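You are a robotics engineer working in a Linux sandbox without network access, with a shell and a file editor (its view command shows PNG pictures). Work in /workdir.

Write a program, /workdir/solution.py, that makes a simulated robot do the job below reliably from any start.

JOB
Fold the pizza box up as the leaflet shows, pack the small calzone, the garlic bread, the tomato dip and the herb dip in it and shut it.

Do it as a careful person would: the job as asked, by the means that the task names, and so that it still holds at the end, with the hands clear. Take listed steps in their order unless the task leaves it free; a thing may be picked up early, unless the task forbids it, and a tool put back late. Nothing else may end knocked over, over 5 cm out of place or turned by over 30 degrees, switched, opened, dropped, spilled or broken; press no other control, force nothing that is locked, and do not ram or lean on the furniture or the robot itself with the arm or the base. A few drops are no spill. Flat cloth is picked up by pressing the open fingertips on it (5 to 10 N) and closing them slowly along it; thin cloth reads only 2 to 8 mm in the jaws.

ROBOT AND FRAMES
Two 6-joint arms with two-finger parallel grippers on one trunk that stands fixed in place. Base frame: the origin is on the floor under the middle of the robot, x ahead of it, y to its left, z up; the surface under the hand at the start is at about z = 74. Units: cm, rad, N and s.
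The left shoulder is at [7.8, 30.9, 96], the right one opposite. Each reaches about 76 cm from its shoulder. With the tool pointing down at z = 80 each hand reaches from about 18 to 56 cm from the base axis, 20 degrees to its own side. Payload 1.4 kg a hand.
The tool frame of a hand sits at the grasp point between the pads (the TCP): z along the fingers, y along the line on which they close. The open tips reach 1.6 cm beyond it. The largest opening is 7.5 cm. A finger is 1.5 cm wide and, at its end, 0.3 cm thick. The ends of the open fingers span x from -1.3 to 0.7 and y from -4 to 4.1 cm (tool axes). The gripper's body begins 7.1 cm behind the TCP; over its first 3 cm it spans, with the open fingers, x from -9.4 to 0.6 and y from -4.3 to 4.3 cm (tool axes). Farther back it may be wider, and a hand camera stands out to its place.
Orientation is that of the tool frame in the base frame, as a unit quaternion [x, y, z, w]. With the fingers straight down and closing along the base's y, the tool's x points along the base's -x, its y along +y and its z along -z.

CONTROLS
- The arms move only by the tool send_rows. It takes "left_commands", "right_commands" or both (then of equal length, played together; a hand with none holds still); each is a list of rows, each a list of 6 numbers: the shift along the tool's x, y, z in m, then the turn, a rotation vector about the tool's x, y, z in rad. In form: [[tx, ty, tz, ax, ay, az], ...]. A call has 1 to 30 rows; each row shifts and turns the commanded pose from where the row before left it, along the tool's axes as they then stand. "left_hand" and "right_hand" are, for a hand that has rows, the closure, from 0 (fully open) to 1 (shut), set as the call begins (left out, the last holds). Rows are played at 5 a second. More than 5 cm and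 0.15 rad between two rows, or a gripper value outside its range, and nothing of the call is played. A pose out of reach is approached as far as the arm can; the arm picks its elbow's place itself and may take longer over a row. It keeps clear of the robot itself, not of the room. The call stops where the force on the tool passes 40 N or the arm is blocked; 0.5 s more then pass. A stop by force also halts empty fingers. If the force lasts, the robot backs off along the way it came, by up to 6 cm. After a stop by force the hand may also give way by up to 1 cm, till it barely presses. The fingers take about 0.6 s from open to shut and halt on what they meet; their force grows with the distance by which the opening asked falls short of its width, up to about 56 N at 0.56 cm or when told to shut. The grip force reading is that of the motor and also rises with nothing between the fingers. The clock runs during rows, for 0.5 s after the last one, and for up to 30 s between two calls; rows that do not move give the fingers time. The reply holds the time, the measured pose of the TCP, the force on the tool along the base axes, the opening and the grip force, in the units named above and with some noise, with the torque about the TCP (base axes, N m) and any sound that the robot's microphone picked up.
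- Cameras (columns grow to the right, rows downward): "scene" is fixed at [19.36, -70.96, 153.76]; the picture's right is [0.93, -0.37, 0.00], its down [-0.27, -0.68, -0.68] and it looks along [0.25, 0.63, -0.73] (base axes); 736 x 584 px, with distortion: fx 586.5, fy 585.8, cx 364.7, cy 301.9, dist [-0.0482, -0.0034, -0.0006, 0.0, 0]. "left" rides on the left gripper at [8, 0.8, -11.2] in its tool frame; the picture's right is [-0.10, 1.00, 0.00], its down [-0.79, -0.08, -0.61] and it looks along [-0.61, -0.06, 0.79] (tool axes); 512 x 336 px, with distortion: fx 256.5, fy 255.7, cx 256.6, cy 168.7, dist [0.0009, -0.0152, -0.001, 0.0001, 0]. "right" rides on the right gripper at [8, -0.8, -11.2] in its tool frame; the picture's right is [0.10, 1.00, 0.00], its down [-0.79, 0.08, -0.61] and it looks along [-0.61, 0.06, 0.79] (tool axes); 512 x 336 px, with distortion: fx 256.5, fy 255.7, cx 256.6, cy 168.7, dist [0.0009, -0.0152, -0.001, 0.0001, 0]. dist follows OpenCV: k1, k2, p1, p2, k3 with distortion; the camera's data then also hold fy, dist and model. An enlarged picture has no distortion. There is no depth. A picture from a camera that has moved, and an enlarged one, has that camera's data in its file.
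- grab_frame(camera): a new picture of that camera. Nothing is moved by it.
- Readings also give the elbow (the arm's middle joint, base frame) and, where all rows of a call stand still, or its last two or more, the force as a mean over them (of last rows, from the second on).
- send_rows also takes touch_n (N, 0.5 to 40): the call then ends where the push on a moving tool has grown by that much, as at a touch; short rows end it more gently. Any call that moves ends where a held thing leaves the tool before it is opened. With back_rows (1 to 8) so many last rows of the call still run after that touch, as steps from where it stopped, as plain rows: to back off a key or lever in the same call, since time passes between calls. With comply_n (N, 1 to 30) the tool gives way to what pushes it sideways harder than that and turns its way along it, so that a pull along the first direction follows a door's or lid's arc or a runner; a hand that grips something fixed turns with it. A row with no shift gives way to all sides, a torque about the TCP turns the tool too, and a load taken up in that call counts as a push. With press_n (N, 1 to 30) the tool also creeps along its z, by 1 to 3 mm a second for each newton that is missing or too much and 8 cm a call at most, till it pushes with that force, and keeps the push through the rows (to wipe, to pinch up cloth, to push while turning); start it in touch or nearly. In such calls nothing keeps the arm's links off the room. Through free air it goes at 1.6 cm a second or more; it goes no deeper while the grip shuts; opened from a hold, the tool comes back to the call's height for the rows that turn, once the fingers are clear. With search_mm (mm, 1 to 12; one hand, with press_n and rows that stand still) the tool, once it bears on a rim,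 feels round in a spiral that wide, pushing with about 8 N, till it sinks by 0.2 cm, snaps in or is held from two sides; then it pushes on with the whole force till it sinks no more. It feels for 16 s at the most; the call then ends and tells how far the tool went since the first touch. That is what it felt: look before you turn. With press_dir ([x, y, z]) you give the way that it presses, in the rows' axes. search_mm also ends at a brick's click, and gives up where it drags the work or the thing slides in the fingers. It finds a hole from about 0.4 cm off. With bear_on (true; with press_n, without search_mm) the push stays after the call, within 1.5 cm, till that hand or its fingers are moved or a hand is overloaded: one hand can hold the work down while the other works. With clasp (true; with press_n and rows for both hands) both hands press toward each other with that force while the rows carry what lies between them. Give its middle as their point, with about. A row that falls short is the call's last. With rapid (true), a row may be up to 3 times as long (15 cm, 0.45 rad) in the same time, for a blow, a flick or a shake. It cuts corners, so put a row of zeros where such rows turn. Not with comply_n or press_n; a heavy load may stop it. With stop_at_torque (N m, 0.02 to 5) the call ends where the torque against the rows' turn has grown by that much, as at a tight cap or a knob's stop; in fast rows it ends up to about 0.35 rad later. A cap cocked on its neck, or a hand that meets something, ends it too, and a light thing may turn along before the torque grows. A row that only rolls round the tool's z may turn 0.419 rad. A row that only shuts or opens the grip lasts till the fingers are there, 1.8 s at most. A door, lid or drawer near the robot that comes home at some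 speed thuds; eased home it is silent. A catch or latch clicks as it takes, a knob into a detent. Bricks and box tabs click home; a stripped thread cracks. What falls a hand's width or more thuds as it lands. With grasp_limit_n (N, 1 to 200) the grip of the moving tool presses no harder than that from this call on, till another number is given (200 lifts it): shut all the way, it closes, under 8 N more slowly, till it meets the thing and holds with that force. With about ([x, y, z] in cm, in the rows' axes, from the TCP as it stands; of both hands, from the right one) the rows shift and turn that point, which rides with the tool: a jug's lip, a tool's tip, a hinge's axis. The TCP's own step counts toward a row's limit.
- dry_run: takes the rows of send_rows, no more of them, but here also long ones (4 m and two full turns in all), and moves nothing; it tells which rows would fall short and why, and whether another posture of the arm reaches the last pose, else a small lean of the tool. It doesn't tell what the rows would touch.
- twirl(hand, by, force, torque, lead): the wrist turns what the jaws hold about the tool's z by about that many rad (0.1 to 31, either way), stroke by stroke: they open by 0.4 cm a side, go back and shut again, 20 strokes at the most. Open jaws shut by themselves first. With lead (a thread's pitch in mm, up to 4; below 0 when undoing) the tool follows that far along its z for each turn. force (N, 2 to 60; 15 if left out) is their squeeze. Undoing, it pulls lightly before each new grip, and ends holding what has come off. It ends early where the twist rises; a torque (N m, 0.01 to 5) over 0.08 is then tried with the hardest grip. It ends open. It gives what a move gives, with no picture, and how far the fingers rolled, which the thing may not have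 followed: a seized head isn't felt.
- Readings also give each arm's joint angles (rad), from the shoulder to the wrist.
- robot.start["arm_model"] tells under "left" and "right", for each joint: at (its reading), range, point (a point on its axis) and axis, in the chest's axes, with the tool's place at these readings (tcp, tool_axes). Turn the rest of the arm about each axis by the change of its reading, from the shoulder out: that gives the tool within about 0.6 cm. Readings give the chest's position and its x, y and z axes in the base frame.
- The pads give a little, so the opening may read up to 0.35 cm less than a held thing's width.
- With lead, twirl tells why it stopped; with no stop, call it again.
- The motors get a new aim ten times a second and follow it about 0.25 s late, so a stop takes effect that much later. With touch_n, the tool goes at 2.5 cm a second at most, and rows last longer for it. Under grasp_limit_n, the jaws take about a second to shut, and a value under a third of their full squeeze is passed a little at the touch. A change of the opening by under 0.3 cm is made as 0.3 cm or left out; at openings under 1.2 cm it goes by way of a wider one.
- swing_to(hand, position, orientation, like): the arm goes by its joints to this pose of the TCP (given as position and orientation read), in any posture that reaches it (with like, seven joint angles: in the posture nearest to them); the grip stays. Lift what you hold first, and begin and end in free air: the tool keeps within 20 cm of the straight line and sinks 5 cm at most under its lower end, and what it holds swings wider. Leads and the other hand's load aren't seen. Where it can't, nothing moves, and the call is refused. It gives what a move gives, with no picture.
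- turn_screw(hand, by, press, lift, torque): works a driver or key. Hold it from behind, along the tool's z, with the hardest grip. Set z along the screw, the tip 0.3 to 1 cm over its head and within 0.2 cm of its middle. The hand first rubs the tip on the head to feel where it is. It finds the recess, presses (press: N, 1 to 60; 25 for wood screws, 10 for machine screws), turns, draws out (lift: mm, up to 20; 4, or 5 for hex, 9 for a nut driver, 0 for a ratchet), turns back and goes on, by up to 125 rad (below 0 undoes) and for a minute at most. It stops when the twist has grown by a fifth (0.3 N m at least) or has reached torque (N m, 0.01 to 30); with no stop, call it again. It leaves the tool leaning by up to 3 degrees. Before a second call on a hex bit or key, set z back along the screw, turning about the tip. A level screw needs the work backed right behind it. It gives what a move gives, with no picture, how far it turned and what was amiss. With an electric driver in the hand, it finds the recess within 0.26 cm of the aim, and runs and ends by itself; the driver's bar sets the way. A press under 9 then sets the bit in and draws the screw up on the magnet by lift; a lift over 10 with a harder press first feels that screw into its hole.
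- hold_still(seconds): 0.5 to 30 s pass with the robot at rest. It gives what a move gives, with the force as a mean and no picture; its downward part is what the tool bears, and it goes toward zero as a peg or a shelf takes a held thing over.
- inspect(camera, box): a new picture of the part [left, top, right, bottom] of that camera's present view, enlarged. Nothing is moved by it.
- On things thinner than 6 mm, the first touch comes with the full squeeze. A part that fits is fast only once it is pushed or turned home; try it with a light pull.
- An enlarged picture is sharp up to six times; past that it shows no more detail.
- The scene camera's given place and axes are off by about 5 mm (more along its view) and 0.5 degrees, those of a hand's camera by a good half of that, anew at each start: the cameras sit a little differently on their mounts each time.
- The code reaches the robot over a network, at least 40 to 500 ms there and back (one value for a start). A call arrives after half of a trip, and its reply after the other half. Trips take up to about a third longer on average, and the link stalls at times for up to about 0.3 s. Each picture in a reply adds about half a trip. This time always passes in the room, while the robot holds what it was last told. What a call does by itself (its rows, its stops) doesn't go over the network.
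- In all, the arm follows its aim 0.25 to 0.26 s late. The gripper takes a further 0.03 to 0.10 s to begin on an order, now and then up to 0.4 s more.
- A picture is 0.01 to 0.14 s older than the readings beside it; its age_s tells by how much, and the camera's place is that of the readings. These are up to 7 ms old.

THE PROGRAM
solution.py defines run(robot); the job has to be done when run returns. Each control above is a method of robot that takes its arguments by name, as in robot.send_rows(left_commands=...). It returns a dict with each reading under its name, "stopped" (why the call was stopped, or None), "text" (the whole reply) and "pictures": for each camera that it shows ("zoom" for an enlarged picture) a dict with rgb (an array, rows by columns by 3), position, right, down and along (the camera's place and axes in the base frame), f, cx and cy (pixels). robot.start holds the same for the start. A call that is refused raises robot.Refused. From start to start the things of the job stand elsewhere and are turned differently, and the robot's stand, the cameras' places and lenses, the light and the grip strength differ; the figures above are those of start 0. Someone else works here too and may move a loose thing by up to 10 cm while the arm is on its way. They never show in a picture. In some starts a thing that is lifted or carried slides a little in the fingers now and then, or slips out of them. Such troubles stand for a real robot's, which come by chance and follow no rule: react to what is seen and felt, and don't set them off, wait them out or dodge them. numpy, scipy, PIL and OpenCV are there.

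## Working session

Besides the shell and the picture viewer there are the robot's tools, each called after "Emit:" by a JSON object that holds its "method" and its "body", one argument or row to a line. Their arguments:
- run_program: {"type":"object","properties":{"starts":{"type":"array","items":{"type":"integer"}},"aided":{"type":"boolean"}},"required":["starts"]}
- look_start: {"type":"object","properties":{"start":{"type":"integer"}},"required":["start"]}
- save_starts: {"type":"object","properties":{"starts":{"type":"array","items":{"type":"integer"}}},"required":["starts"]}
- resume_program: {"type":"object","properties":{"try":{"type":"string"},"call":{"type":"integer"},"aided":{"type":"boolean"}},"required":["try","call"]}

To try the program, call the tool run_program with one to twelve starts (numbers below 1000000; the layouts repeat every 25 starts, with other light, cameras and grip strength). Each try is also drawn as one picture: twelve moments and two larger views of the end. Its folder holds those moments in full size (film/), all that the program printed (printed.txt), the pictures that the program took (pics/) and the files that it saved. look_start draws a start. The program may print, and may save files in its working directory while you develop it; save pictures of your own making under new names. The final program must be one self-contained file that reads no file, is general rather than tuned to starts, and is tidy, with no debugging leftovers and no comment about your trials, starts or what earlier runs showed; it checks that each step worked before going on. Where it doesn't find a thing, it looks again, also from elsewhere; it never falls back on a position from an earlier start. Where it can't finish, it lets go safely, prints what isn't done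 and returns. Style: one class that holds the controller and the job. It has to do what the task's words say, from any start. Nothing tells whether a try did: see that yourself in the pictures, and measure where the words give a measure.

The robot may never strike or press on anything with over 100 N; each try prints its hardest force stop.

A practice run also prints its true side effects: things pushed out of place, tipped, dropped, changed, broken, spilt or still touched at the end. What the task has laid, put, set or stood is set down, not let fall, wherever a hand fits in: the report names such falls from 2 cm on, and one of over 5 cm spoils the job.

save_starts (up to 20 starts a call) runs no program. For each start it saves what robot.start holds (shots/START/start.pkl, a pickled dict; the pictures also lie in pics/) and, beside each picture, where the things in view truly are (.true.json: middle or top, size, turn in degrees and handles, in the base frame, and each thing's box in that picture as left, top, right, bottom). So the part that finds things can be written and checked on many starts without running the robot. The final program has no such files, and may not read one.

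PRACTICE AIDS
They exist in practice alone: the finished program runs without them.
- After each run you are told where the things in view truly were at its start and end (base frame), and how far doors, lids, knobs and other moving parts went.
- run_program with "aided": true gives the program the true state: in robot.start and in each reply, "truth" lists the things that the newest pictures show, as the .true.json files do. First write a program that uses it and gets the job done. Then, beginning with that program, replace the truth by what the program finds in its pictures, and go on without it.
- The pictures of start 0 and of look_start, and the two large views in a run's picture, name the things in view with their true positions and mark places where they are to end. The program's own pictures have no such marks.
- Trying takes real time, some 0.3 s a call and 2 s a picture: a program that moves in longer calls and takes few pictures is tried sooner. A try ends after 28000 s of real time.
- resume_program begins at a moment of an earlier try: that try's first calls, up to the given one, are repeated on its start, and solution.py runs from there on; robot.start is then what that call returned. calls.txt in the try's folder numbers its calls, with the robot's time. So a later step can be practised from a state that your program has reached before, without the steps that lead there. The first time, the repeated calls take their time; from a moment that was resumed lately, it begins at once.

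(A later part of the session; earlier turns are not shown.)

Emit:
{"method": "run_program", "body": {
  "starts": [155,156,157,158,159,160,161,162,163,164,165,166]
}}

```text
start 155: the program ran to its end; ended at 1698 s after 1413 calls; force stops 0; side effects: none; picture: runs/106_start155/film.png
truly, at the start (base frame, cm): pizza box middle [38.5, 6.8, 74.1], turned -3.0 degrees; small calzone middle [50.0, 50.9, 76.5], turned 171.0 degrees; pizza box inside top [38.5, 7.0, 74.3], turned -3.0 degrees; garlic bread middle [37.0, 53.0, 76.2], turned 171.0 degrees; tomato dip middle [33.5, -21.3, 75.5], turned 140.0 degrees; herb dip middle [44.8, -21.6, 75.5], turned 49.0 degrees; pizza box left front ear middle [25.7, -5.2, 74.1], turned to -0.0 degrees (shut 90.0, open 0.0); pizza box front wall middle [37.8, -5.8, 74.1], turned to -0.0 degrees (shut 90.0, open 0.0); pizza box wall top middle [37.7, -8.6, 74.1], turned to -0.0 degrees (shut 90.0, open 0.0); pizza box left side middle [26.4, 7.5, 74.1], turned to 0.0 degrees (shut 90.0, open 0.0); pizza box inner wall middle [37.5, -11.3, 74.1], turned to 0.0 degrees (shut 90.0, open 0.0); pizza box left back ear middle [27.1, 20.0, 74.1], turned to 0.0 degrees (shut 90.0, open 0.0); pizza box back wall middle [39.2, 19.4, 74.1], turned to -0.0 degrees (shut 90.0, open 0.0); pizza box left lid wing middle [28.8, 32.5, 74.1], turned to 0.0 degrees (shut 90.0, open 0.0); pizza box lid middle [39.9, 31.5, 74.1], turned to 0.0 degrees (shut 90.0, open 0.0); pizza box right front ear middle [49.9, -6.6, 74.1], turned to -0.0 degrees (shut 90.0, open 0.0)
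truly, at the end (base frame, cm): pizza box middle [38.2, -12.6, 74.1], turned 4.0 degrees; pizza box left front ear middle [32.1, -22.8, 76.6], turned to 89.6 degrees (shut 90.0, open 0.0); pizza box wall top middle [38.8, -22.4, 79.1], turned to 88.1 degrees (shut 90.0, open 0.0); pizza box front wall middle [38.9, -22.8, 76.6], turned to 89.4 degrees (shut 90.0, open 0.0); pizza box inner wall middle [38.8, -22.1, 76.7], turned to 91.0 degrees (shut 90.0, open 0.0); serving board middle [44.2, 51.8, 74.5], turned 82.0 degrees; pizza box left side middle [28.6, -13.2, 76.6], turned to 89.6 degrees (shut 90.0, open 0.0); pizza box left lid wing middle [29.0, -12.7, 76.8], turned to 88.3 degrees (shut 90.0, open 0.0); pizza box lid middle [38.2, -11.9, 78.7], turned to 94.4 degrees (shut 90.0, open 0.0); pizza box right lid wing middle [47.4, -11.6, 76.8], turned to 88.8 degrees (shut 90.0, open 0.0); pizza box right side middle [47.9, -12.0, 76.6], turned to 89.6 degrees (shut 90.0, open 0.0); pizza box back wall middle [37.6, -2.4, 76.6], turned to 87.5 degrees (shut 90.0, open 0.0)
truly, parts that move: pizza box left front ear turns from 90 (shut) to 0 (open) degrees: -0 at the start, -31.7 to 136.4 on the way, 89.6 at the end; pizza box front wall turns from 90 (shut) to 0 (open) degrees: -0 at the start, -0 to 93 on the way, 89.4 at the end; pizza box wall top turns from 90 (shut) to 0 (open) degrees: -0 at the start, -1.3 to 98.3 on the way, 88.1 at the end; pizza box left side turns from 90 (shut) to 0 (open) degrees: 0 at the start, 0 to 143 on the way, 89.6 at the end; pizza box inner wall turns from 90 (shut) to 0 (open) degrees: 0 at the start, -1.5 to 110.1 on the way, 91 at the end; pizza box left back ear turns from 90 (shut) to 0 (open) degrees: 0 at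 the start, -15 to 152.1 on the way, 89.4 at the end; pizza box back wall turns from 90 (shut) to 0 (open) degrees: -0 at the start, -1.9 to 90.6 on the way, 87.5 at the end; pizza box left lid wing turns from 90 (shut) to 0 (open) degrees: 0 at the start, -0.7 to 148.9 on the way, 88.3 at the end
The box is packed and shut.

start 156: the program ran to its end; ended at 1823 s after 1343 calls; force stops 0; side effects: none; picture: runs/106_start156/film.png
truly, at the start (base frame, cm): pizza box middle [31.5, -8.5, 74.1], turned -2.0 degrees; small calzone middle [55.9, 38.9, 76.5], turned 147.0 degrees; pizza box inside top [31.5, -8.3, 74.3], turned -2.0 degrees; garlic bread middle [45.0, 46.3, 76.2], turned 147.0 degrees; tomato dip middle [33.7, -37.1, 75.5], turned 66.0 degrees; herb dip middle [29.2, -46.7, 75.5], turned 54.0 degrees; pizza box front wall middle [31.2, -21.1, 74.1], turned to -0.0 degrees (shut 90.0, open 0.0); pizza box wall top middle [31.1, -23.9, 74.1], turned to -0.0 degrees (shut 90.0, open 0.0); pizza box inner wall middle [31.0, -26.6, 74.1], turned to 0.0 degrees (shut 90.0, open 0.0); pizza box right front ear middle [43.3, -21.6, 74.1], turned to -0.0 degrees (shut 90.0, open 0.0); pizza box left front ear middle [19.1, -20.9, 74.1], turned to -0.0 degrees (shut 90.0, open 0.0); pizza box right side middle [43.6, -8.8, 74.1], turned to 0.0 degrees (shut 90.0, open 0.0); pizza box left side middle [19.4, -8.2, 74.1], turned to 0.0 degrees (shut 90.0, open 0.0); pizza box lid flap middle [32.5, 27.9, 74.1], turned to 0.0 degrees (shut 90.0, open 0.0); pizza box back wall middle [31.9, 4.1, 74.1], turned to -0.0 degrees (shut 90.0, open 0.0); pizza box right back ear middle [43.9, 3.8, 74.1], turned to 0.0 degrees (shut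 90.0, open 0.0)
truly, at the end (base frame, cm): pizza box middle [40.3, -12.4, 74.1], turned 4.0 degrees; pizza box wall top middle [41.0, -22.2, 79.1], turned to 87.0 degrees (shut 90.0, open 0.0); pizza box front wall middle [41.1, -22.5, 76.6], turned to 89.4 degrees (shut 90.0, open 0.0); pizza box inner wall middle [41.0, -21.8, 76.7], turned to 92.2 degrees (shut 90.0, open 0.0); pizza box lid flap middle [41.0, -21.4, 76.4], turned to 85.4 degrees (shut 90.0, open 0.0); serving board middle [51.0, 42.2, 74.5], turned 57.0 degrees; pizza box left side middle [30.7, -13.1, 76.6], turned to 89.6 degrees (shut 90.0, open 0.0); pizza box left lid wing middle [31.1, -12.6, 76.8], turned to 88.7 degrees (shut 90.0, open 0.0); pizza box lid middle [40.3, -11.7, 78.7], turned to 94.4 degrees (shut 90.0, open 0.0); pizza box right lid wing middle [49.5, -11.3, 76.8], turned to 88.5 degrees (shut 90.0, open 0.0); pizza box right side middle [50.0, -11.7, 76.6], turned to 89.6 degrees (shut 90.0, open 0.0); pizza box left back ear middle [32.7, -3.1, 76.6], turned to 89.5 degrees (shut 90.0, open 0.0); pizza box back wall middle [39.6, -2.1, 76.6], turned to 87.6 degrees (shut 90.0, open 0.0)
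truly, parts that move: pizza box front wall turns from 90 (shut) to 0 (open) degrees: -0 at the start, -0 to 92.8 on the way, 89.4 at the end; pizza box wall top turns from 90 (shut) to 0 (open) degrees: -0 at the start, -1.3 to 97.4 on the way, 87 at the end; pizza box inner wall turns from 90 (shut) to 0 (open) degrees: 0 at the start, -1.4 to 110.5 on the way, 92.2 at the end; pizza box right front ear turns from 90 (shut) to 0 (open) degrees: -0 at the start, -33.2 to 143.1 on the way, 89.6 at the end; pizza box left front ear turns from 90 (shut) to 0 (open) degrees: -0 at the start, -32.6 to 141.4 on the way, 89.6 at the end; pizza box right side turns from 90 (shut) to 0 (open) degrees: 0 at the start, 0 to 146.4 on the way, 89.6 at the end; pizza box left side turns from 90 (shut) to 0 (open) degrees: 0 at the start, 0 to 143.7 on the way, 89.6 at the end; pizza box lid flap turns from 90 (shut) to 0 (open) degrees: 0 at the start, -21.8 to 115.8 on the way, 85.4 at the end
The box is packed and shut.

start 157: the program ran to its end; ended at 1696 s after 1510 calls; force stops 0; side effects: none; picture: runs/106_start157/film.png
truly, at the start (base frame, cm): pizza box middle [43.0, -11.2, 74.1], turned 19.0 degrees; small calzone middle [54.9, 40.9, 76.5], turned 138.0 degrees; pizza box inside top [43.0, -11.0, 74.3], turned 19.0 degrees; garlic bread middle [45.1, 49.8, 76.2], turned 138.0 degrees; tomato dip middle [31.5, -45.4, 75.5], turned -85.0 degrees; herb dip middle [56.1, -38.4, 75.5], turned -61.0 degrees; pizza box left side middle [31.6, -15.2, 74.1], turned to 0.0 degrees (shut 90.0, open 0.0); pizza box left back ear middle [27.4, -3.3, 74.1], turned to 0.0 degrees (shut 90.0, open 0.0); serving board middle [50.5, 45.0, 74.5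], turned 48.0 degrees; pizza box left front ear middle [35.8, -27.2, 74.1], turned to -0.0 degrees (shut 90.0, open 0.0); pizza box back wall middle [38.8, 0.7, 74.1], turned to -0.0 degrees (shut 90.0, open 0.0); pizza box front wall middle [47.2, -23.1, 74.1], turned to -0.0 degrees (shut 90.0, open 0.0); pizza box wall top middle [48.1, -25.7, 74.1], turned to -0.0 degrees (shut 90.0, open 0.0); pizza box left lid wing middle [24.2, 8.8, 74.1], turned to 0.0 degrees (shut 90.0, open 0.0); pizza box inner wall middle [49.0, -28.3, 74.1], turned to 0.0 degrees (shut 90.0, open 0.0); pizza box right side middle [54.5, -7.2, 74.1], turned to 0.0 degrees (shut 90.0, open 0.0)
truly, at the end (base frame, cm): pizza box middle [39.1, -11.8, 74.1], turned 9.0 degrees; pizza box left front ear middle [33.9, -22.5, 76.6], turned to 89.6 degrees (shut 90.0, open 0.0); pizza box wall top middle [40.6, -21.5, 79.1], turned to 88.8 degrees (shut 90.0, open 0.0); pizza box front wall middle [40.6, -21.9, 76.6], turned to 89.4 degrees (shut 90.0, open 0.0); pizza box inner wall middle [40.5, -21.2, 76.7], turned to 90.4 degrees (shut 90.0, open 0.0); pizza box lid flap middle [40.4, -20.7, 76.4], turned to 85.3 degrees (shut 90.0, open 0.0); pizza box left side middle [29.5, -13.2, 76.6], turned to 89.6 degrees (shut 90.0, open 0.0); pizza box left lid wing middle [29.8, -12.7, 76.8], turned to 87.9 degrees (shut 90.0, open 0.0); serving board middle [50.5, 45.0, 74.5], turned 48.0 degrees; pizza box lid middle [39.0, -11.1, 78.7], turned to 94.4 degrees (shut 90.0, open 0.0); pizza box right lid wing middle [48.1, -10.0, 76.8], turned to 88.6 degrees (shut 90.0, open 0.0); pizza box right side middle [48.6, -10.3, 76.6], turned to 89.6 degrees (shut 90.0, open 0.0); pizza box left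 back ear middle [30.7, -3.1, 76.6], turned to 89.4 degrees (shut 90.0, open 0.0); pizza box back wall middle [37.5, -1.6, 76.6], turned to 87.5 degrees (shut 90.0, open 0.0)
truly, parts that move: pizza box left side turns from 90 (shut) to 0 (open) degrees: 0 at the start, 0 to 143 on the way, 89.6 at the end; pizza box left back ear turns from 90 (shut) to 0 (open) degrees: 0 at the start, -15.2 to 112 on the way, 89.4 at the end; pizza box left front ear turns from 90 (shut) to 0 (open) degrees: -0 at the start, -33.6 to 137.1 on the way, 89.6 at the end; pizza box back wall turns from 90 (shut) to 0 (open) degrees: -0 at the start, -3.4 to 90.6 on the way, 87.5 at the end; pizza box front wall turns from 90 (shut) to 0 (open) degrees: -0 at the start, -0 to 93.2 on the way, 89.4 at the end; pizza box wall top turns from 90 (shut) to 0 (open) degrees: -0 at the start, -13.7 to 98.4 on the way, 88.8 at the end; pizza box left lid wing turns from 90 (shut) to 0 (open) degrees: 0 at the start, -0.5 to 147.3 on the way, 87.9 at the end; pizza box inner wall turns from 90 (shut) to 0 (open) degrees: 0 at the start, -13.5 to 107.9 on the way, 90.4 at the end
Could not crease the sides: the fingers have missed the card.
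The box is packed and shut.

start 158: the program ran to its end; ended at 1989 s after 1413 calls; force stops 0; side effects: none; picture: runs/106_start158/film.png
truly, at the start (base frame, cm): pizza box middle [46.2, 8.3, 74.1], turned -16.0 degrees; small calzone middle [58.7, 55.2, 76.5], turned 144.0 degrees; pizza box inside top [46.2, 8.4, 74.3], turned -16.0 degrees; garlic bread middle [48.1, 63.1, 76.2], turned 144.0 degrees; tomato dip middle [72.5, -24.2, 75.5], turned -78.0 degrees; herb dip middle [49.0, -26.7, 75.5], turned 95.0 degrees; serving board middle [53.9, 58.9, 74.5], turned 54.0 degrees; pizza box left lid wing middle [42.3, 35.4, 74.1], turned to 0.0 degrees (shut 90.0, open 0.0); pizza box lid flap middle [56.0, 43.3, 74.1], turned to 0.0 degrees (shut 90.0, open 0.0); pizza box inner wall middle [41.3, -9.2, 74.1], turned to 0.0 degrees (shut 90.0, open 0.0); pizza box left back ear middle [37.9, 23.7, 74.1], turned to 0.0 degrees (shut 90.0, open 0.0); pizza box lid middle [52.9, 32.1, 74.1], turned to 0.0 degrees (shut 90.0, open 0.0); pizza box wall top middle [42.0, -6.6, 74.1], turned to -0.0 degrees (shut 90.0, open 0.0)
truly, at the end (base frame, cm): pizza box middle [41.3, -11.0, 74.1], turned 5.0 degrees; pizza box left front ear middle [35.5, -21.5, 76.6], turned to 89.6 degrees (shut 90.0, open 0.0); pizza box wall top middle [42.2, -20.9, 79.1], turned to 87.5 degrees (shut 90.0, open 0.0); pizza box front wall middle [42.2, -21.2, 76.6], turned to 89.4 degrees (shut 90.0, open 0.0); pizza box inner wall middle [42.2, -20.5, 76.7], turned to 91.7 degrees (shut 90.0, open 0.0); pizza box left side middle [31.7, -12.0, 76.6], turned to 89.5 degrees (shut 90.0, open 0.0); pizza box left lid wing middle [32.0, -11.6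, 76.8], turned to 87.9 degrees (shut 90.0, open 0.0); pizza box right front ear middle [48.9, -20.2, 76.6], turned to 89.6 degrees (shut 90.0, open 0.0); pizza box lid middle [41.2, -10.4, 78.7], turned to 93.5 degrees (shut 90.0, open 0.0); pizza box right lid wing middle [50.5, -9.8, 76.8], turned to 88.6 degrees (shut 90.0, open 0.0); pizza box right side middle [50.9, -10.1, 76.6], turned to 89.6 degrees (shut 90.0, open 0.0); serving board middle [53.9, 58.9, 74.5], turned 54.0 degrees; pizza box back wall middle [40.3, -0.9, 76.6], turned to 88.4 degrees (shut 90.0, open 0.0)
truly, parts that move: pizza box left lid wing turns from 90 (shut) to 0 (open) degrees: 0 at the start, 0 to 148.7 on the way, 87.9 at the end; pizza box lid flap turns from 90 (shut) to 0 (open) degrees: 0 at the start, -20.1 to 116.6 on the way, 86.4 at the end; pizza box inner wall turns from 90 (shut) to 0 (open) degrees: 0 at the start, -1.8 to 110.5 on the way, 91.7 at the end; pizza box left back ear turns from 90 (shut) to 0 (open) degrees: 0 at the start, -16.8 to 162.8 on the way, 90.5 at the end; pizza box lid turns from 90 (shut) to 0 (open) degrees: 0 at the start, -1.4 to 93.5 on the way, 93.5 at the end; pizza box wall top turns from 90 (shut) to 0 (open) degrees: -0 at the start, -1.4 to 98.4 on the way, 87.5 at the end; pizza box left side turns from 90 (shut) to 0 (open) degrees: 0 at the start, 0 to 143.3 on the way, 89.5 at the end; pizza box back wall turns from 90 (shut) to 0 (open) degrees: -0 at the start, -2.6 to 90.7 on the way, 88.4 at the end
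Could not pack the tomato dip: the tomato dip cannot be taken.
The box is packed and shut.

start 159: the program ran to its end; ended at 2045 s after 1501 calls; force stops 0; side effects: none; picture: runs/106_start159/film.png
truly, at the start (base frame, cm): pizza box middle [44.6, -3.1, 74.1], turned 24.0 degrees; small calzone middle [64.8, 44.2, 76.5], turned -100.0 degrees; pizza box inside top [44.5, -3.0, 74.3], turned 24.0 degrees; garlic bread middle [62.5, 31.2, 76.2], turned -100.0 degrees; tomato dip middle [58.7, -36.8, 75.5], turned 29.0 degrees; herb dip middle [43.4, -39.8, 75.5], turned -109.0 degrees; pizza box left front ear middle [38.8, -19.7, 74.1], turned to -0.0 degrees (shut 90.0, open 0.0); pizza box left side middle [33.5, -8.1, 74.1], turned to 0.0 degrees (shut 90.0, open 0.0); pizza box front wall middle [49.8, -14.6, 74.1], turned to -0.0 degrees (shut 90.0, open 0.0); pizza box wall top middle [50.9, -17.2, 74.1], turned to -0.0 degrees (shut 90.0, open 0.0); pizza box inner wall middle [52.1, -19.7, 74.1], turned to 0.0 degrees (shut 90.0, open 0.0); pizza box left back ear middle [28.4, 3.3, 74.1], turned to 0.0 degrees (shut 90.0, open 0.0); pizza box lid flap middle [29.6, 30.0, 74.1], turned to 0.0 degrees (shut 90.0, open 0.0); pizza box back wall middle [39.4, 8.4, 74.1], turned to -0.0 degrees (shut 90.0, open 0.0); pizza box right front ear middle [60.9, -9.7, 74.1], turned to -0.0 degrees (shut 90.0, open 0.0); pizza box right side middle [55.6, 1.9, 74.1], turned to 0.0 degrees (shut 90.0, open 0.0)
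truly, at the end (base frame, cm): pizza box middle [39.7, -10.9, 74.1], turned 6.0 degrees; pizza box left front ear middle [33.9, -21.4, 76.6], turned to 89.6 degrees (shut 90.0, open 0.0); pizza box wall top middle [40.7, -20.7, 79.1], turned to 88.3 degrees (shut 90.0, open 0.0); pizza box front wall middle [40.7, -21.1, 76.6], turned to 89.4 degrees (shut 90.0, open 0.0); pizza box inner wall middle [40.6, -20.4, 76.7], turned to 90.9 degrees (shut 90.0, open 0.0); pizza box left side middle [30.1, -11.9, 76.6], turned to 89.6 degrees (shut 90.0, open 0.0); pizza box left lid wing middle [30.5, -11.4, 76.8], turned to 89.1 degrees (shut 90.0, open 0.0); pizza box lid middle [39.6, -10.2, 78.7], turned to 94.4 degrees (shut 90.0, open 0.0); pizza box right lid wing middle [48.9, -9.6, 76.8], turned to 88.6 degrees (shut 90.0, open 0.0); pizza box right side middle [49.3, -10.0, 76.6], turned to 89.6 degrees (shut 90.0, open 0.0); serving board middle [60.3, 37.6, 74.5], turned 170.0 degrees; pizza box left back ear middle [31.9, -1.8, 76.6], turned to 89.4 degrees (shut 90.0, open 0.0); pizza box back wall middle [38.7, -0.7, 76.6], turned to 87.5 degrees (shut 90.0, open 0.0)
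truly, parts that move: pizza box left front ear turns from 90 (shut) to 0 (open) degrees: -0 at the start, -30.5 to 135.6 on the way, 89.6 at the end; pizza box left side turns from 90 (shut) to 0 (open) degrees: 0 at the start, 0 to 143.6 on the way, 89.6 at the end; pizza box front wall turns from 90 (shut) to 0 (open) degrees: -0 at the start, -0 to 93.1 on the way, 89.4 at the end; pizza box wall top turns from 90 (shut) to 0 (open) degrees: -0 at the start, -1.8 to 98.4 on the way, 88.3 at the end; pizza box inner wall turns from 90 (shut) to 0 (open) degrees: 0 at the start, -1.4 to 109.9 on the way, 90.9 at the end; pizza box left back ear turns from 90 (shut) to 0 (open) degrees: 0 at the start, -17.4 to 147.6 on the way, 89.4 at the end; pizza box lid flap turns from 90 (shut) to 0 (open) degrees: 0 at the start, -22.2 to 115 on the way, 85.3 at the end; pizza box back wall turns from 90 (shut) to 0 (open) degrees: -0 at the start, -3.8 to 90.6 on the way, 87.5 at the end
The box is packed and shut.

start 160: the program ran to its end; ended at 1654 s after 1408 calls; force stops 0; side effects: none; picture: runs/106_start160/film.png
truly, at the start (base frame, cm): pizza box middle [45.8, -5.3, 74.1], turned -13.0 degrees; small calzone middle [61.8, 42.0, 76.5], turned 139.0 degrees; pizza box inside top [45.9, -5.1, 74.3], turned -13.0 degrees; garlic bread middle [51.9, 50.7, 76.2], turned 139.0 degrees; tomato dip middle [36.9, -32.8, 75.5], turned 127.0 degrees; herb dip middle [54.3, -40.0, 75.5], turned -11.0 degrees; pizza box left front ear middle [31.1, -14.9, 74.1], turned to -0.0 degrees (shut 90.0, open 0.0); pizza box left side middle [34.0, -2.5, 74.1], turned to 0.0 degrees (shut 90.0, open 0.0); pizza box front wall middle [42.9,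 -17.6, 74.1], turned to -0.0 degrees (shut 90.0, open 0.0); pizza box wall top middle [42.3, -20.3, 74.1], turned to -0.0 degrees (shut 90.0, open 0.0); pizza box inner wall middle [41.6, -23.0, 74.1], turned to 0.0 degrees (shut 90.0, open 0.0); serving board middle [57.3, 46.0, 74.5], turned 49.0 degrees; pizza box left back ear middle [37.0, 9.7, 74.1], turned to 0.0 degrees (shut 90.0, open 0.0); pizza box right front ear middle [54.6, -20.5, 74.1], turned to -0.0 degrees (shut 90.0, open 0.0); pizza box lid flap middle [54.3, 30.1, 74.1], turned to 0.0 degrees (shut 90.0, open 0.0); pizza box left lid wing middle [40.8, 21.7, 74.1], turned to 0.0 degrees (shut 90.0, open 0.0)
truly, at the end (base frame, cm): pizza box middle [39.3, -11.8, 74.1], turned 4.0 degrees; pizza box left front ear middle [33.2, -22.0, 76.6], turned to 89.6 degrees (shut 90.0, open 0.0); pizza box wall top middle [40.0, -21.6, 79.1], turned to 87.7 degrees (shut 90.0, open 0.0); pizza box front wall middle [40.0, -21.9, 76.6], turned to 89.4 degrees (shut 90.0, open 0.0); pizza box inner wall middle [39.9, -21.2, 76.7], turned to 91.5 degrees (shut 90.0, open 0.0); pizza box lid flap middle [39.9, -20.8, 76.4], turned to 85.3 degrees (shut 90.0, open 0.0); pizza box right front ear middle [46.7, -21.2, 76.6], turned to 89.6 degrees (shut 90.0, open 0.0); pizza box left side middle [29.7, -12.4, 76.6], turned to 89.6 degrees (shut 90.0, open 0.0); pizza box left lid wing middle [30.1, -11.9, 76.8], turned to 89.4 degrees (shut 90.0, open 0.0); pizza box lid middle [39.3, -11.1, 78.7], turned to 94.4 degrees (shut 90.0, open 0.0); serving board middle [57.3, 45.9, 74.5], turned 50.0 degrees; pizza box right lid wing middle [48.5, -10.7, 76.8], turned to 88.5 degrees (shut 90.0, open 0.0);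 pizza box right side middle [49.0, -11.1, 76.6], turned to 89.6 degrees (shut 90.0, open 0.0); pizza box left back ear middle [31.8, -2.4, 76.6], turned to 89.5 degrees (shut 90.0, open 0.0); pizza box back wall middle [38.6, -1.5, 76.6], turned to 87.6 degrees (shut 90.0, open 0.0); pizza box right back ear middle [45.6, -1.5, 76.6], turned to 89.5 degrees (shut 90.0, open 0.0)
truly, parts that move: pizza box left front ear turns from 90 (shut) to 0 (open) degrees: -0 at the start, -31.9 to 136.9 on the way, 89.6 at the end; pizza box left side turns from 90 (shut) to 0 (open) degrees: 0 at the start, 0 to 143.7 on the way, 89.6 at the end; pizza box front wall turns from 90 (shut) to 0 (open) degrees: -0 at the start, -0 to 93.2 on the way, 89.4 at the end; pizza box wall top turns from 90 (shut) to 0 (open) degrees: -0 at the start, -1.2 to 98.4 on the way, 87.7 at the end; pizza box inner wall turns from 90 (shut) to 0 (open) degrees: 0 at the start, -1.5 to 109.8 on the way, 91.5 at the end; pizza box left back ear turns from 90 (shut) to 0 (open) degrees: 0 at the start, -17.7 to 152.6 on the way, 89.5 at the end; pizza box right front ear turns from 90 (shut) to 0 (open) degrees: -0 at the start, -30.6 to 139.4 on the way, 89.6 at the end; pizza box lid flap turns from 90 (shut) to 0 (open) degrees: 0 at the start, -21.7 to 110.1 on the way, 85.3 at the end
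The box is packed and shut.

start 161: the program ran to its end; ended at 1817 s after 1402 calls; force stops 0; side effects: none; picture: runs/106_start161/film.png
truly, at the start (base frame, cm): pizza box middle [41.2, 2.2, 74.1], turned -12.0 degrees; small calzone middle [40.4, 51.6, 76.5], turned 30.0 degrees; pizza box inside top [41.3, 2.4, 74.3], turned -12.0 degrees; garlic bread middle [51.8, 58.2, 76.2], turned 30.0 degrees; tomato dip middle [58.5, -38.2, 75.5], turned 24.0 degrees; herb dip middle [31.3, -37.3, 75.5], turned 16.0 degrees; pizza box left lid wing middle [35.8, 29.1, 74.1], turned to 0.0 degrees (shut 90.0, open 0.0); pizza box left back ear middle [32.1, 17.1, 74.1], turned to 0.0 degrees (shut 90.0, open 0.0); pizza box lid middle [46.6, 26.4, 74.1], turned to 0.0 degrees (shut 90.0, open 0.0); pizza box back wall middle [44.0, 14.6, 74.1], turned to -0.0 degrees (shut 90.0, open 0.0); pizza box left side middle [29.4, 4.8, 74.1], turned to 0.0 degrees (shut 90.0, open 0.0); pizza box lid flap middle [49.1, 37.7, 74.1], turned to 0.0 degrees (shut 90.0, open 0.0); pizza box right lid wing middle [57.5, 24.3, 74.1], turned to 0.0 degrees (shut 90.0, open 0.0); pizza box right back ear middle [55.8, 11.9, 74.1], turned to 0.0 degrees (shut 90.0, open 0.0); pizza box inner wall middle [37.3, -15.5, 74.1], turned to 0.0 degrees (shut 90.0, open 0.0); pizza box wall top middle [37.9, -12.8, 74.1], turned to -0.0 degrees (shut 90.0, open 0.0)
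truly, at the end (base frame, cm): pizza box middle [41.9, -11.2, 74.1], turned 6.0 degrees; pizza box wall top middle [42.9, -21.0, 79.1], turned to 87.1 degrees (shut 90.0, open 0.0); pizza box front wall middle [42.9, -21.3, 76.6], turned to 89.4 degrees (shut 90.0, open 0.0); pizza box inner wall middle [42.9, -20.6, 76.7], turned to 92.0 degrees (shut 90.0, open 0.0); serving board middle [45.6, 54.6, 74.5], turned -60.0 degrees; pizza box left side middle [32.3, -12.2, 76.6], turned to 89.6 degrees (shut 90.0, open 0.0); pizza box left lid wing middle [32.6, -11.7, 76.8], turned to 88.4 degrees (shut 90.0, open 0.0); pizza box lid middle [41.8, -10.5, 78.7], turned to 94.4 degrees (shut 90.0, open 0.0); pizza box right side middle [51.5, -10.2, 76.6], turned to 89.6 degrees (shut 90.0, open 0.0); pizza box left back ear middle [34.0, -2.1, 76.6], turned to 89.4 degrees (shut 90.0, open 0.0); pizza box back wall middle [40.8, -1.0, 76.6], turned to 87.5 degrees (shut 90.0, open 0.0)
truly, parts that move: pizza box left lid wing turns from 90 (shut) to 0 (open) degrees: 0 at the start, -0.3 to 148.2 on the way, 88.4 at the end; pizza box left back ear turns from 90 (shut) to 0 (open) degrees: 0 at the start, -14.9 to 147.4 on the way, 89.4 at the end; pizza box lid turns from 90 (shut) to 0 (open) degrees: 0 at the start, -1.8 to 94.5 on the way, 94.4 at the end; pizza box back wall turns from 90 (shut) to 0 (open) degrees: -0 at the start, -2 to 90.6 on the way, 87.5 at the end; pizza box left side turns from 90 (shut) to 0 (open) degrees: 0 at the start, 0 to 142.9 on the way, 89.6 at the end; pizza box lid flap turns from 90 (shut) to 0 (open) degrees: 0 at the start, -20.5 to 112.5 on the way, 85.3 at the end; pizza box right lid wing turns from 90 (shut) to 0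 (open) degrees: 0 at the start, 0 to 149.5 on the way, 88.6 at the end; pizza box right back ear turns from 90 (shut) to 0 (open) degrees: 0 at the start, -22.9 to 159.3 on the way, 89.5 at the end
The box is packed and shut.

start 162: the program ran to its end; ended at 1779 s after 1323 calls; force stops 0; side effects: none; picture: runs/106_start162/film.png
truly, at the start (base frame, cm): pizza box middle [47.7, -13.2, 74.1], turned 14.0 degrees; small calzone middle [42.3, 38.5, 76.5], turned 30.0 degrees; pizza box inside top [47.7, -13.0, 74.3], turned 14.0 degrees; garlic bread middle [53.8, 45.0, 76.2], turned 31.0 degrees; tomato dip middle [43.4, -47.7, 75.5], turned 139.0 degrees; herb dip middle [75.4, -34.4, 75.5], turned -166.0 degrees; pizza box left side middle [36.0, -16.1, 74.1], turned to 0.0 degrees (shut 90.0, open 0.0); pizza box left back ear middle [33.0, -3.9, 74.1], turned to 0.0 degrees (shut 90.0, open 0.0); pizza box left front ear middle [39.0, -28.5, 74.1], turned to -0.0 degrees (shut 90.0, open 0.0); serving board middle [47.6, 41.4, 74.5], turned -59.0 degrees; pizza box back wall middle [44.7, -0.9, 74.1], turned to -0.0 degrees (shut 90.0, open 0.0); pizza box front wall middle [50.8, -25.4, 74.1], turned to -0.0 degrees (shut 90.0, open 0.0); pizza box wall top middle [51.4, -28.1, 74.1], turned to -0.0 degrees (shut 90.0, open 0.0); pizza box left lid wing middle [30.9, 8.5, 74.1], turned to 0.0 degrees (shut 90.0, open 0.0); pizza box inner wall middle [52.1, -30.8, 74.1], turned to 0.0 degrees (shut 90.0, open 0.0); pizza box lid flap middle [39.0, 22.1, 74.1], turned to 0.0 degrees (shut 90.0, open 0.0)
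truly, at the end (base frame, cm): pizza box middle [40.5, -15.6, 74.1], turned 8.0 degrees; pizza box wall top middle [41.9, -25.4, 79.1], turned to 86.9 degrees (shut 90.0, open 0.0); pizza box front wall middle [41.9, -25.7, 76.6], turned to 89.4 degrees (shut 90.0, open 0.0); pizza box inner wall middle [41.8, -25.0, 76.7], turned to 92.3 degrees (shut 90.0, open 0.0); pizza box left side middle [31.0, -16.9, 76.6], turned to 89.6 degrees (shut 90.0, open 0.0); pizza box left lid wing middle [31.3, -16.5, 76.8], turned to 88.4 degrees (shut 90.0, open 0.0); pizza box lid middle [40.5, -15.0, 78.7], turned to 93.6 degrees (shut 90.0, open 0.0); serving board middle [47.7, 41.2, 74.5], turned -60.0 degrees; pizza box left back ear middle [32.4, -7.0, 76.6], turned to 93.1 degrees (shut 90.0, open 0.0); pizza box right lid wing middle [49.7, -14.0, 76.8], turned to 88.4 degrees (shut 90.0, open 0.0); pizza box right side middle [50.1, -14.3, 76.6], turned to 89.6 degrees (shut 90.0, open 0.0); pizza box back wall middle [39.2, -5.5, 76.6], turned to 88.3 degrees (shut 90.0, open 0.0)
truly, parts that move: pizza box left side turns from 90 (shut) to 0 (open) degrees: 0 at the start, 0 to 143.8 on the way, 89.6 at the end; pizza box left back ear turns from 90 (shut) to 0 (open) degrees: 0 at the start, -18 to 161.1 on the way, 93.1 at the end; pizza box left front ear turns from 90 (shut) to 0 (open) degrees: -0 at the start, -30.9 to 141.8 on the way, 89.6 at the end; pizza box back wall turns from 90 (shut) to 0 (open) degrees: -0 at the start, -2.6 to 90.7 on the way, 88.3 at the end; pizza box front wall turns from 90 (shut) to 0 (open) degrees: -0 at the start, -0 to 93 on the way, 89.4 at the end; pizza box wall top turns from 90 (shut) to 0 (open) degrees: -0 at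 the start, -1.7 to 98.4 on the way, 86.9 at the end; pizza box left lid wing turns from 90 (shut) to 0 (open) degrees: 0 at the start, -0.4 to 148.5 on the way, 88.4 at the end; pizza box inner wall turns from 90 (shut) to 0 (open) degrees: 0 at the start, -1.5 to 109.2 on the way, 92.3 at the end
The box is packed and shut.

start 163: the program ran to its end; ended at 1974 s after 1406 calls; force stops 0; side effects: none; picture: runs/106_start163/film.png
truly, at the start (base frame, cm): pizza box middle [42.6, -7.0, 74.1], turned -6.0 degrees; small calzone middle [49.6, 47.9, 76.5], turned 158.0 degrees; pizza box inside top [42.6, -6.8, 74.3], turned -6.0 degrees; garlic bread middle [37.4, 52.8, 76.2], turned 158.0 degrees; tomato dip middle [60.3, -23.1, 75.5], turned -110.0 degrees; herb dip middle [39.4, -35.6, 75.5], turned 147.0 degrees; pizza box left lid wing middle [34.2, 19.1, 74.1], turned to 0.0 degrees (shut 90.0, open 0.0); pizza box lid middle [45.3, 17.6, 74.1], turned to 0.0 degrees (shut 90.0, open 0.0); pizza box left back ear middle [31.9, 6.8, 74.1], turned to 0.0 degrees (shut 90.0, open 0.0); pizza box lid flap middle [46.5, 29.1, 74.1], turned to 0.0 degrees (shut 90.0, open 0.0); pizza box back wall middle [43.9, 5.5, 74.1], turned to -0.0 degrees (shut 90.0, open 0.0); pizza box right lid wing middle [56.4, 16.7, 74.1], turned to 0.0 degrees (shut 90.0, open 0.0); pizza box left side middle [30.5, -5.7, 74.1], turned to 0.0 degrees (shut 90.0, open 0.0); pizza box inner wall middle [40.6, -25.1, 74.1], turned to 0.0 degrees (shut 90.0, open 0.0); pizza box right back ear middle [56.0, 4.2, 74.1], turned to 0.0 degrees (shut 90.0, open 0.0); pizza box wall top middle [40.9, -22.3, 74.1], turned to -0.0 degrees (shut 90.0, open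 0.0)
truly, at the end (base frame, cm): pizza box middle [39.4, -12.5, 74.1], turned 4.0 degrees; pizza box left front ear middle [33.3, -22.7, 76.6], turned to 89.6 degrees (shut 90.0, open 0.0); pizza box wall top middle [40.0, -22.3, 79.1], turned to 85.9 degrees (shut 90.0, open 0.0); pizza box front wall middle [40.1, -22.7, 76.6], turned to 89.4 degrees (shut 90.0, open 0.0); pizza box inner wall middle [40.0, -22.0, 76.7], turned to 93.3 degrees (shut 90.0, open 0.0); pizza box lid flap middle [40.0, -21.5, 76.4], turned to 85.8 degrees (shut 90.0, open 0.0); serving board middle [44.1, 50.2, 74.5], turned 68.0 degrees; pizza box left side middle [29.8, -13.1, 76.6], turned to 89.6 degrees (shut 90.0, open 0.0); pizza box left lid wing middle [30.1, -12.7, 76.8], turned to 87.9 degrees (shut 90.0, open 0.0); pizza box lid middle [39.4, -11.8, 78.7], turned to 94.0 degrees (shut 90.0, open 0.0); pizza box right lid wing middle [48.6, -11.5, 76.8], turned to 88.7 degrees (shut 90.0, open 0.0); pizza box right side middle [49.1, -11.9, 76.6], turned to 89.6 degrees (shut 90.0, open 0.0); pizza box left back ear middle [31.9, -3.1, 76.6], turned to 90.1 degrees (shut 90.0, open 0.0); pizza box back wall middle [38.8, -2.3, 76.6], turned to 88.0 degrees (shut 90.0, open 0.0)
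truly, parts that move: pizza box left lid wing turns from 90 (shut) to 0 (open) degrees: 0 at the start, -0.5 to 140.8 on the way, 87.9 at the end; pizza box lid turns from 90 (shut) to 0 (open) degrees: 0 at the start, -1.5 to 94 on the way, 94 at the end; pizza box left back ear turns from 90 (shut) to 0 (open) degrees: 0 at the start, -17.3 to 152.7 on the way, 90.1 at the end; pizza box lid flap turns from 90 (shut) to 0 (open) degrees: 0 at the start, -19.2 to 110.3 on the way, 85.8 at the end; pizza box back wall turns from 90 (shut) to 0 (open) degrees: -0 at the start, -3.4 to 90.6 on the way, 88 at the end; pizza box right lid wing turns from 90 (shut) to 0 (open) degrees: 0 at the start, 0 to 149.4 on the way, 88.7 at the end; pizza box left side turns from 90 (shut) to 0 (open) degrees: 0 at the start, 0 to 143.5 on the way, 89.6 at the end; pizza box inner wall turns from 90 (shut) to 0 (open) degrees: 0 at the start, -1.4 to 110 on the way, 93.3 at the end
The box is packed and shut.

start 164: the program ran to its end; ended at 2135 s after 1333 calls; force stops 0; side effects: none; picture: runs/106_start164/film.png
truly, at the start (base frame, cm): pizza box middle [39.1, -3.2, 74.1], turned 37.0 degrees; small calzone middle [51.5, 46.0, 76.5], turned 87.0 degrees; pizza box inside top [39.0, -3.1, 74.3], turned 37.0 degrees; garlic bread middle [52.4, 59.2, 76.2], turned 87.0 degrees; tomato dip middle [27.3, -39.6, 75.5], turned -32.0 degrees; herb dip middle [38.1, -34.3, 75.5], turned 176.0 degrees; pizza box lid flap middle [17.0, 25.7, 74.1], turned to 0.0 degrees (shut 90.0, open 0.0); pizza box right lid wing middle [32.7, 23.5, 74.1], turned to 0.0 degrees (shut 90.0, open 0.0); serving board middle [52.0, 52.0, 74.5], turned -3.0 degrees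; pizza box left front ear middle [37.3, -20.7, 74.1], turned to -0.0 degrees (shut 90.0, open 0.0); pizza box lid middle [24.1, 16.4, 74.1], turned to -0.0 degrees (shut 90.0, open 0.0); pizza box left side middle [29.5, -10.6, 74.1], turned to 0.0 degrees (shut 90.0, open 0.0); pizza box inner wall middle [50.2, -17.6, 74.1], turned to 0.0 degrees (shut 90.0, open 0.0); pizza box wall top middle [48.5, -15.4, 74.1], turned to -0.0 degrees (shut 90.0, open 0.0); pizza box right back ear middle [41.1, 14.1, 74.1], turned to 0.0 degrees (shut 90.0, open 0.0); pizza box front wall middle [46.8, -13.2, 74.1], turned to -0.0 degrees (shut 90.0, open 0.0)
truly, at the end (base frame, cm): pizza box inside top [40.3, -7.9, 74.3], turned 9.0 degrees; pizza box wall top middle [41.9, -17.8, 79.1], turned to 88.2 degrees (shut 90.0, open 0.0); pizza box front wall middle [42.0, -18.2, 76.6], turned to 89.4 degrees (shut 90.0, open 0.0); pizza box inner wall middle [41.9, -17.4, 76.7], turned to 91.0 degrees (shut 90.0, open 0.0); pizza box lid flap middle [41.8, -17.0, 76.4], turned to 85.3 degrees (shut 90.0, open 0.0); pizza box left side middle [30.8, -9.7, 76.6], turned to 89.6 degrees (shut 90.0, open 0.0); pizza box left lid wing middle [31.1, -9.2, 76.8], turned to 87.9 degrees (shut 90.0, open 0.0); serving board middle [52.0, 52.0, 74.5], turned -3.0 degrees; pizza box lid middle [40.2, -7.4, 78.7], turned to 94.4 degrees (shut 90.0, open 0.0); pizza box right lid wing middle [49.4, -6.2, 76.8], turned to 88.5 degrees (shut 90.0, open 0.0); pizza box right side middle [49.9, -6.5, 76.6], turned to 89.6 degrees (shut 90.0, open 0.0); pizza box back wall middle [38.6, 2.0, 76.6], turned to 87.5 degrees (shut 90.0, open 0.0); pizza box left back ear middle [31.9, 0.5, 76.6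], turned to 89.4 degrees (shut 90.0, open 0.0)
truly, parts that move: pizza box lid flap turns from 90 (shut) to 0 (open) degrees: 0 at the start, -20.3 to 112.3 on the way, 85.3 at the end; pizza box right lid wing turns from 90 (shut) to 0 (open) degrees: 0 at the start, 0 to 149.2 on the way, 88.5 at the end; pizza box left front ear turns from 90 (shut) to 0 (open) degrees: -0 at the start, -31.7 to 135.6 on the way, 89.6 at the end; pizza box lid turns from 90 (shut) to 0 (open) degrees: -0 at the start, -1.6 to 94.4 on the way, 94.4 at the end; pizza box left side turns from 90 (shut) to 0 (open) degrees: 0 at the start, 0 to 143.4 on the way, 89.6 at the end; pizza box inner wall turns from 90 (shut) to 0 (open) degrees: 0 at the start, -1.5 to 109.6 on the way, 91 at the end; pizza box wall top turns from 90 (shut) to 0 (open) degrees: -0 at the start, -1.5 to 98.4 on the way, 88.2 at the end; pizza box right back ear turns from 90 (shut) to 0 (open) degrees: 0 at the start, -21.7 to 157.5 on the way, 89.6 at the end
The box is packed and shut.

start 165: the program ran to its end; ended at 1645 s after 1399 calls; force stops 0; side effects: none; picture: runs/106_start165/film.png
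truly, at the start (base frame, cm): pizza box middle [48.3, -2.3, 74.1], turned 16.0 degrees; small calzone middle [66.5, 50.4, 76.5], turned 156.0 degrees; pizza box inside top [48.3, -2.2, 74.3], turned 16.0 degrees; garlic bread middle [54.5, 55.9, 76.2], turned 156.0 degrees; tomato dip middle [70.2, -27.2, 75.5], turned -51.0 degrees; herb dip middle [58.3, -28.5, 75.5], turned 173.0 degrees; pizza box lid flap middle [38.6, 32.7, 74.1], turned to 0.0 degrees (shut 90.0, open 0.0); pizza box left lid wing middle [30.9, 18.8, 74.1], turned to 0.0 degrees (shut 90.0, open 0.0); pizza box left front ear middle [40.1, -17.9, 74.1], turned to -0.0 degrees (shut 90.0, open 0.0); pizza box lid middle [41.7, 21.5, 74.1], turned to 0.0 degrees (shut 90.0, open 0.0); pizza box inner wall middle [53.2, -19.8, 74.1], turned to 0.0 degrees (shut 90.0, open 0.0); pizza box right lid wing middle [52.4, 24.8, 74.1], turned to 0.0 degrees (shut 90.0, open 0.0); serving board middle [61.1, 53.0, 74.5], turned 66.0 degrees; pizza box wall top middle [52.5, -17.2, 74.1], turned to -0.0 degrees (shut 90.0, open 0.0)
truly, at the end (base frame, cm): pizza box middle [41.3, -9.8, 74.1], turned 6.0 degrees; pizza box inside top [41.2, -9.6, 74.3], turned 6.0 degrees; pizza box left front ear middle [35.6, -20.3, 76.6], turned to 89.6 degrees (shut 90.0, open 0.0); pizza box wall top middle [42.3, -19.6, 79.1], turned to 88.5 degrees (shut 90.0, open 0.0); pizza box front wall middle [42.4, -19.9, 76.6], turned to 89.4 degrees (shut 90.0, open 0.0); pizza box inner wall middle [42.3, -19.2, 76.7], turned to 90.7 degrees (shut 90.0, open 0.0); pizza box lid flap middle [42.2, -18.7, 76.4], turned to 85.3 degrees (shut 90.0, open 0.0); pizza box left side middle [31.6, -10.8, 76.6], turned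 to 89.6 degrees (shut 90.0, open 0.0); pizza box left lid wing middle [32.0, -10.4, 76.8], turned to 88.1 degrees (shut 90.0, open 0.0); pizza box lid middle [41.2, -9.1, 78.7], turned to 94.4 degrees (shut 90.0, open 0.0); pizza box right lid wing middle [50.4, -8.3, 76.8], turned to 88.2 degrees (shut 90.0, open 0.0); pizza box right side middle [50.9, -8.7, 76.6], turned to 89.6 degrees (shut 90.0, open 0.0); serving board middle [61.1, 53.0, 74.5], turned 66.0 degrees; pizza box left back ear middle [33.3, -0.8, 76.6], turned to 89.5 degrees (shut 90.0, open 0.0); pizza box back wall middle [40.1, 0.4, 76.6], turned to 87.5 degrees (shut 90.0, open 0.0)
truly, parts that move: pizza box lid flap turns from 90 (shut) to 0 (open) degrees: 0 at the start, -21 to 108.8 on the way, 85.3 at the end; pizza box left lid wing turns from 90 (shut) to 0 (open) degrees: 0 at the start, -0.4 to 148.1 on the way, 88.1 at the end; pizza box left front ear turns from 90 (shut) to 0 (open) degrees: -0 at the start, -29.7 to 141.5 on the way, 89.6 at the end; pizza box lid turns from 90 (shut) to 0 (open) degrees: 0 at the start, -2.4 to 94.4 on the way, 94.4 at the end; pizza box inner wall turns from 90 (shut) to 0 (open) degrees: 0 at the start, -1.5 to 109.5 on the way, 90.7 at the end; pizza box right lid wing turns from 90 (shut) to 0 (open) degrees: 0 at the start, 0 to 149.1 on the way, 88.2 at the end; pizza box wall top turns from 90 (shut) to 0 (open) degrees: -0 at the start, -1.5 to 98.3 on the way, 88.5 at the end; pizza box left back ear turns from 90 (shut) to 0 (open) degrees: 0 at the start, -16.4 to 153.4 on the way, 89.5 at the end
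The box is packed and shut.

start 166: the program ran to its end; ended at 2041 s after 1467 calls; force stops 0; side effects: none; picture: runs/106_start166/film.png
truly, at the start (base frame, cm): pizza box middle [53.2, 2.7, 74.1], turned 24.0 degrees; small calzone middle [68.3, 44.4, 76.5], turned 142.0 degrees; pizza box inside top [53.1, 2.8, 74.3], turned 24.0 degrees; garlic bread middle [57.9, 52.5, 76.2], turned 142.0 degrees; tomato dip middle [53.0, -25.7, 75.5], turned 99.0 degrees; herb dip middle [65.2, -33.5, 75.5], turned -94.0 degrees; pizza box lid flap middle [38.5, 35.9, 74.1], turned to 0.0 degrees (shut 90.0, open 0.0); pizza box lid middle [43.2, 25.3, 74.1], turned to 0.0 degrees (shut 90.0, open 0.0); serving board middle [63.6, 48.2, 74.5], turned 52.0 degrees; pizza box right lid wing middle [53.3, 30.1, 74.1], turned to 0.0 degrees (shut 90.0, open 0.0); pizza box left lid wing middle [32.9, 21.1, 74.1], turned to 0.0 degrees (shut 90.0, open 0.0); pizza box left front ear middle [47.3, -13.9, 74.1], turned to -0.0 degrees (shut 90.0, open 0.0)
truly, at the end (base frame, cm): pizza box middle [41.6, -10.3, 74.1], turned 7.0 degrees; pizza box left front ear middle [36.1, -20.9, 76.6], turned to 89.6 degrees (shut 90.0, open 0.0); pizza box wall top middle [42.8, -20.1, 79.1], turned to 88.0 degrees (shut 90.0, open 0.0); pizza box front wall middle [42.8, -20.4, 76.6], turned to 89.4 degrees (shut 90.0, open 0.0); pizza box inner wall middle [42.7, -19.7, 76.7], turned to 91.3 degrees (shut 90.0, open 0.0); pizza box lid flap middle [42.7, -19.3, 76.4], turned to 85.2 degrees (shut 90.0, open 0.0); pizza box left side middle [32.0, -11.5, 76.6], turned to 89.6 degrees (shut 90.0, open 0.0); pizza box left lid wing middle [32.3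, -11.0, 76.8], turned to 88.3 degrees (shut 90.0, open 0.0); pizza box lid middle [41.5, -9.6, 78.7], turned to 94.4 degrees (shut 90.0, open 0.0); pizza box right lid wing middle [50.7, -8.8, 76.8], turned to 88.3 degrees (shut 90.0, open 0.0); pizza box left back ear middle [33.5, -1.4, 76.6], turned to 89.4 degrees (shut 90.0, open 0.0); pizza box right side middle [51.2, -9.2, 76.6], turned to 89.6 degrees (shut 90.0, open 0.0); serving board middle [62.5, 48.1, 74.5], turned 53.0 degrees; pizza box back wall middle [40.3, -0.1, 76.6], turned to 87.5 degrees (shut 90.0, open 0.0)
truly, parts that move: pizza box lid flap turns from 90 (shut) to 0 (open) degrees: 0 at the start, -18.9 to 112.2 on the way, 85.2 at the end; pizza box lid turns from 90 (shut) to 0 (open) degrees: 0 at the start, -1.4 to 94.5 on the way, 94.4 at the end; pizza box right lid wing turns from 90 (shut) to 0 (open) degrees: 0 at the start, 0 to 148.5 on the way, 88.3 at the end; pizza box left lid wing turns from 90 (shut) to 0 (open) degrees: 0 at the start, -0.9 to 148.2 on the way, 88.3 at the end; pizza box left front ear turns from 90 (shut) to 0 (open) degrees: -0 at the start, -58.4 to 139.6 on the way, 89.6 at the end; pizza box left back ear turns from 90 (shut) to 0 (open) degrees: 0 at the start, -14.3 to 161.5 on the way, 89.4 at the end; pizza box back wall turns from 90 (shut) to 0 (open) degrees: -0 at the start, -4.1 to 90.7 on the way, 87.5 at the end; pizza box right back ear turns from 90 (shut) to 0 (open) degrees: 0 at the start, -24.1 to 157.7 on the way, 89.4 at the end
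The box is packed and shut.
```

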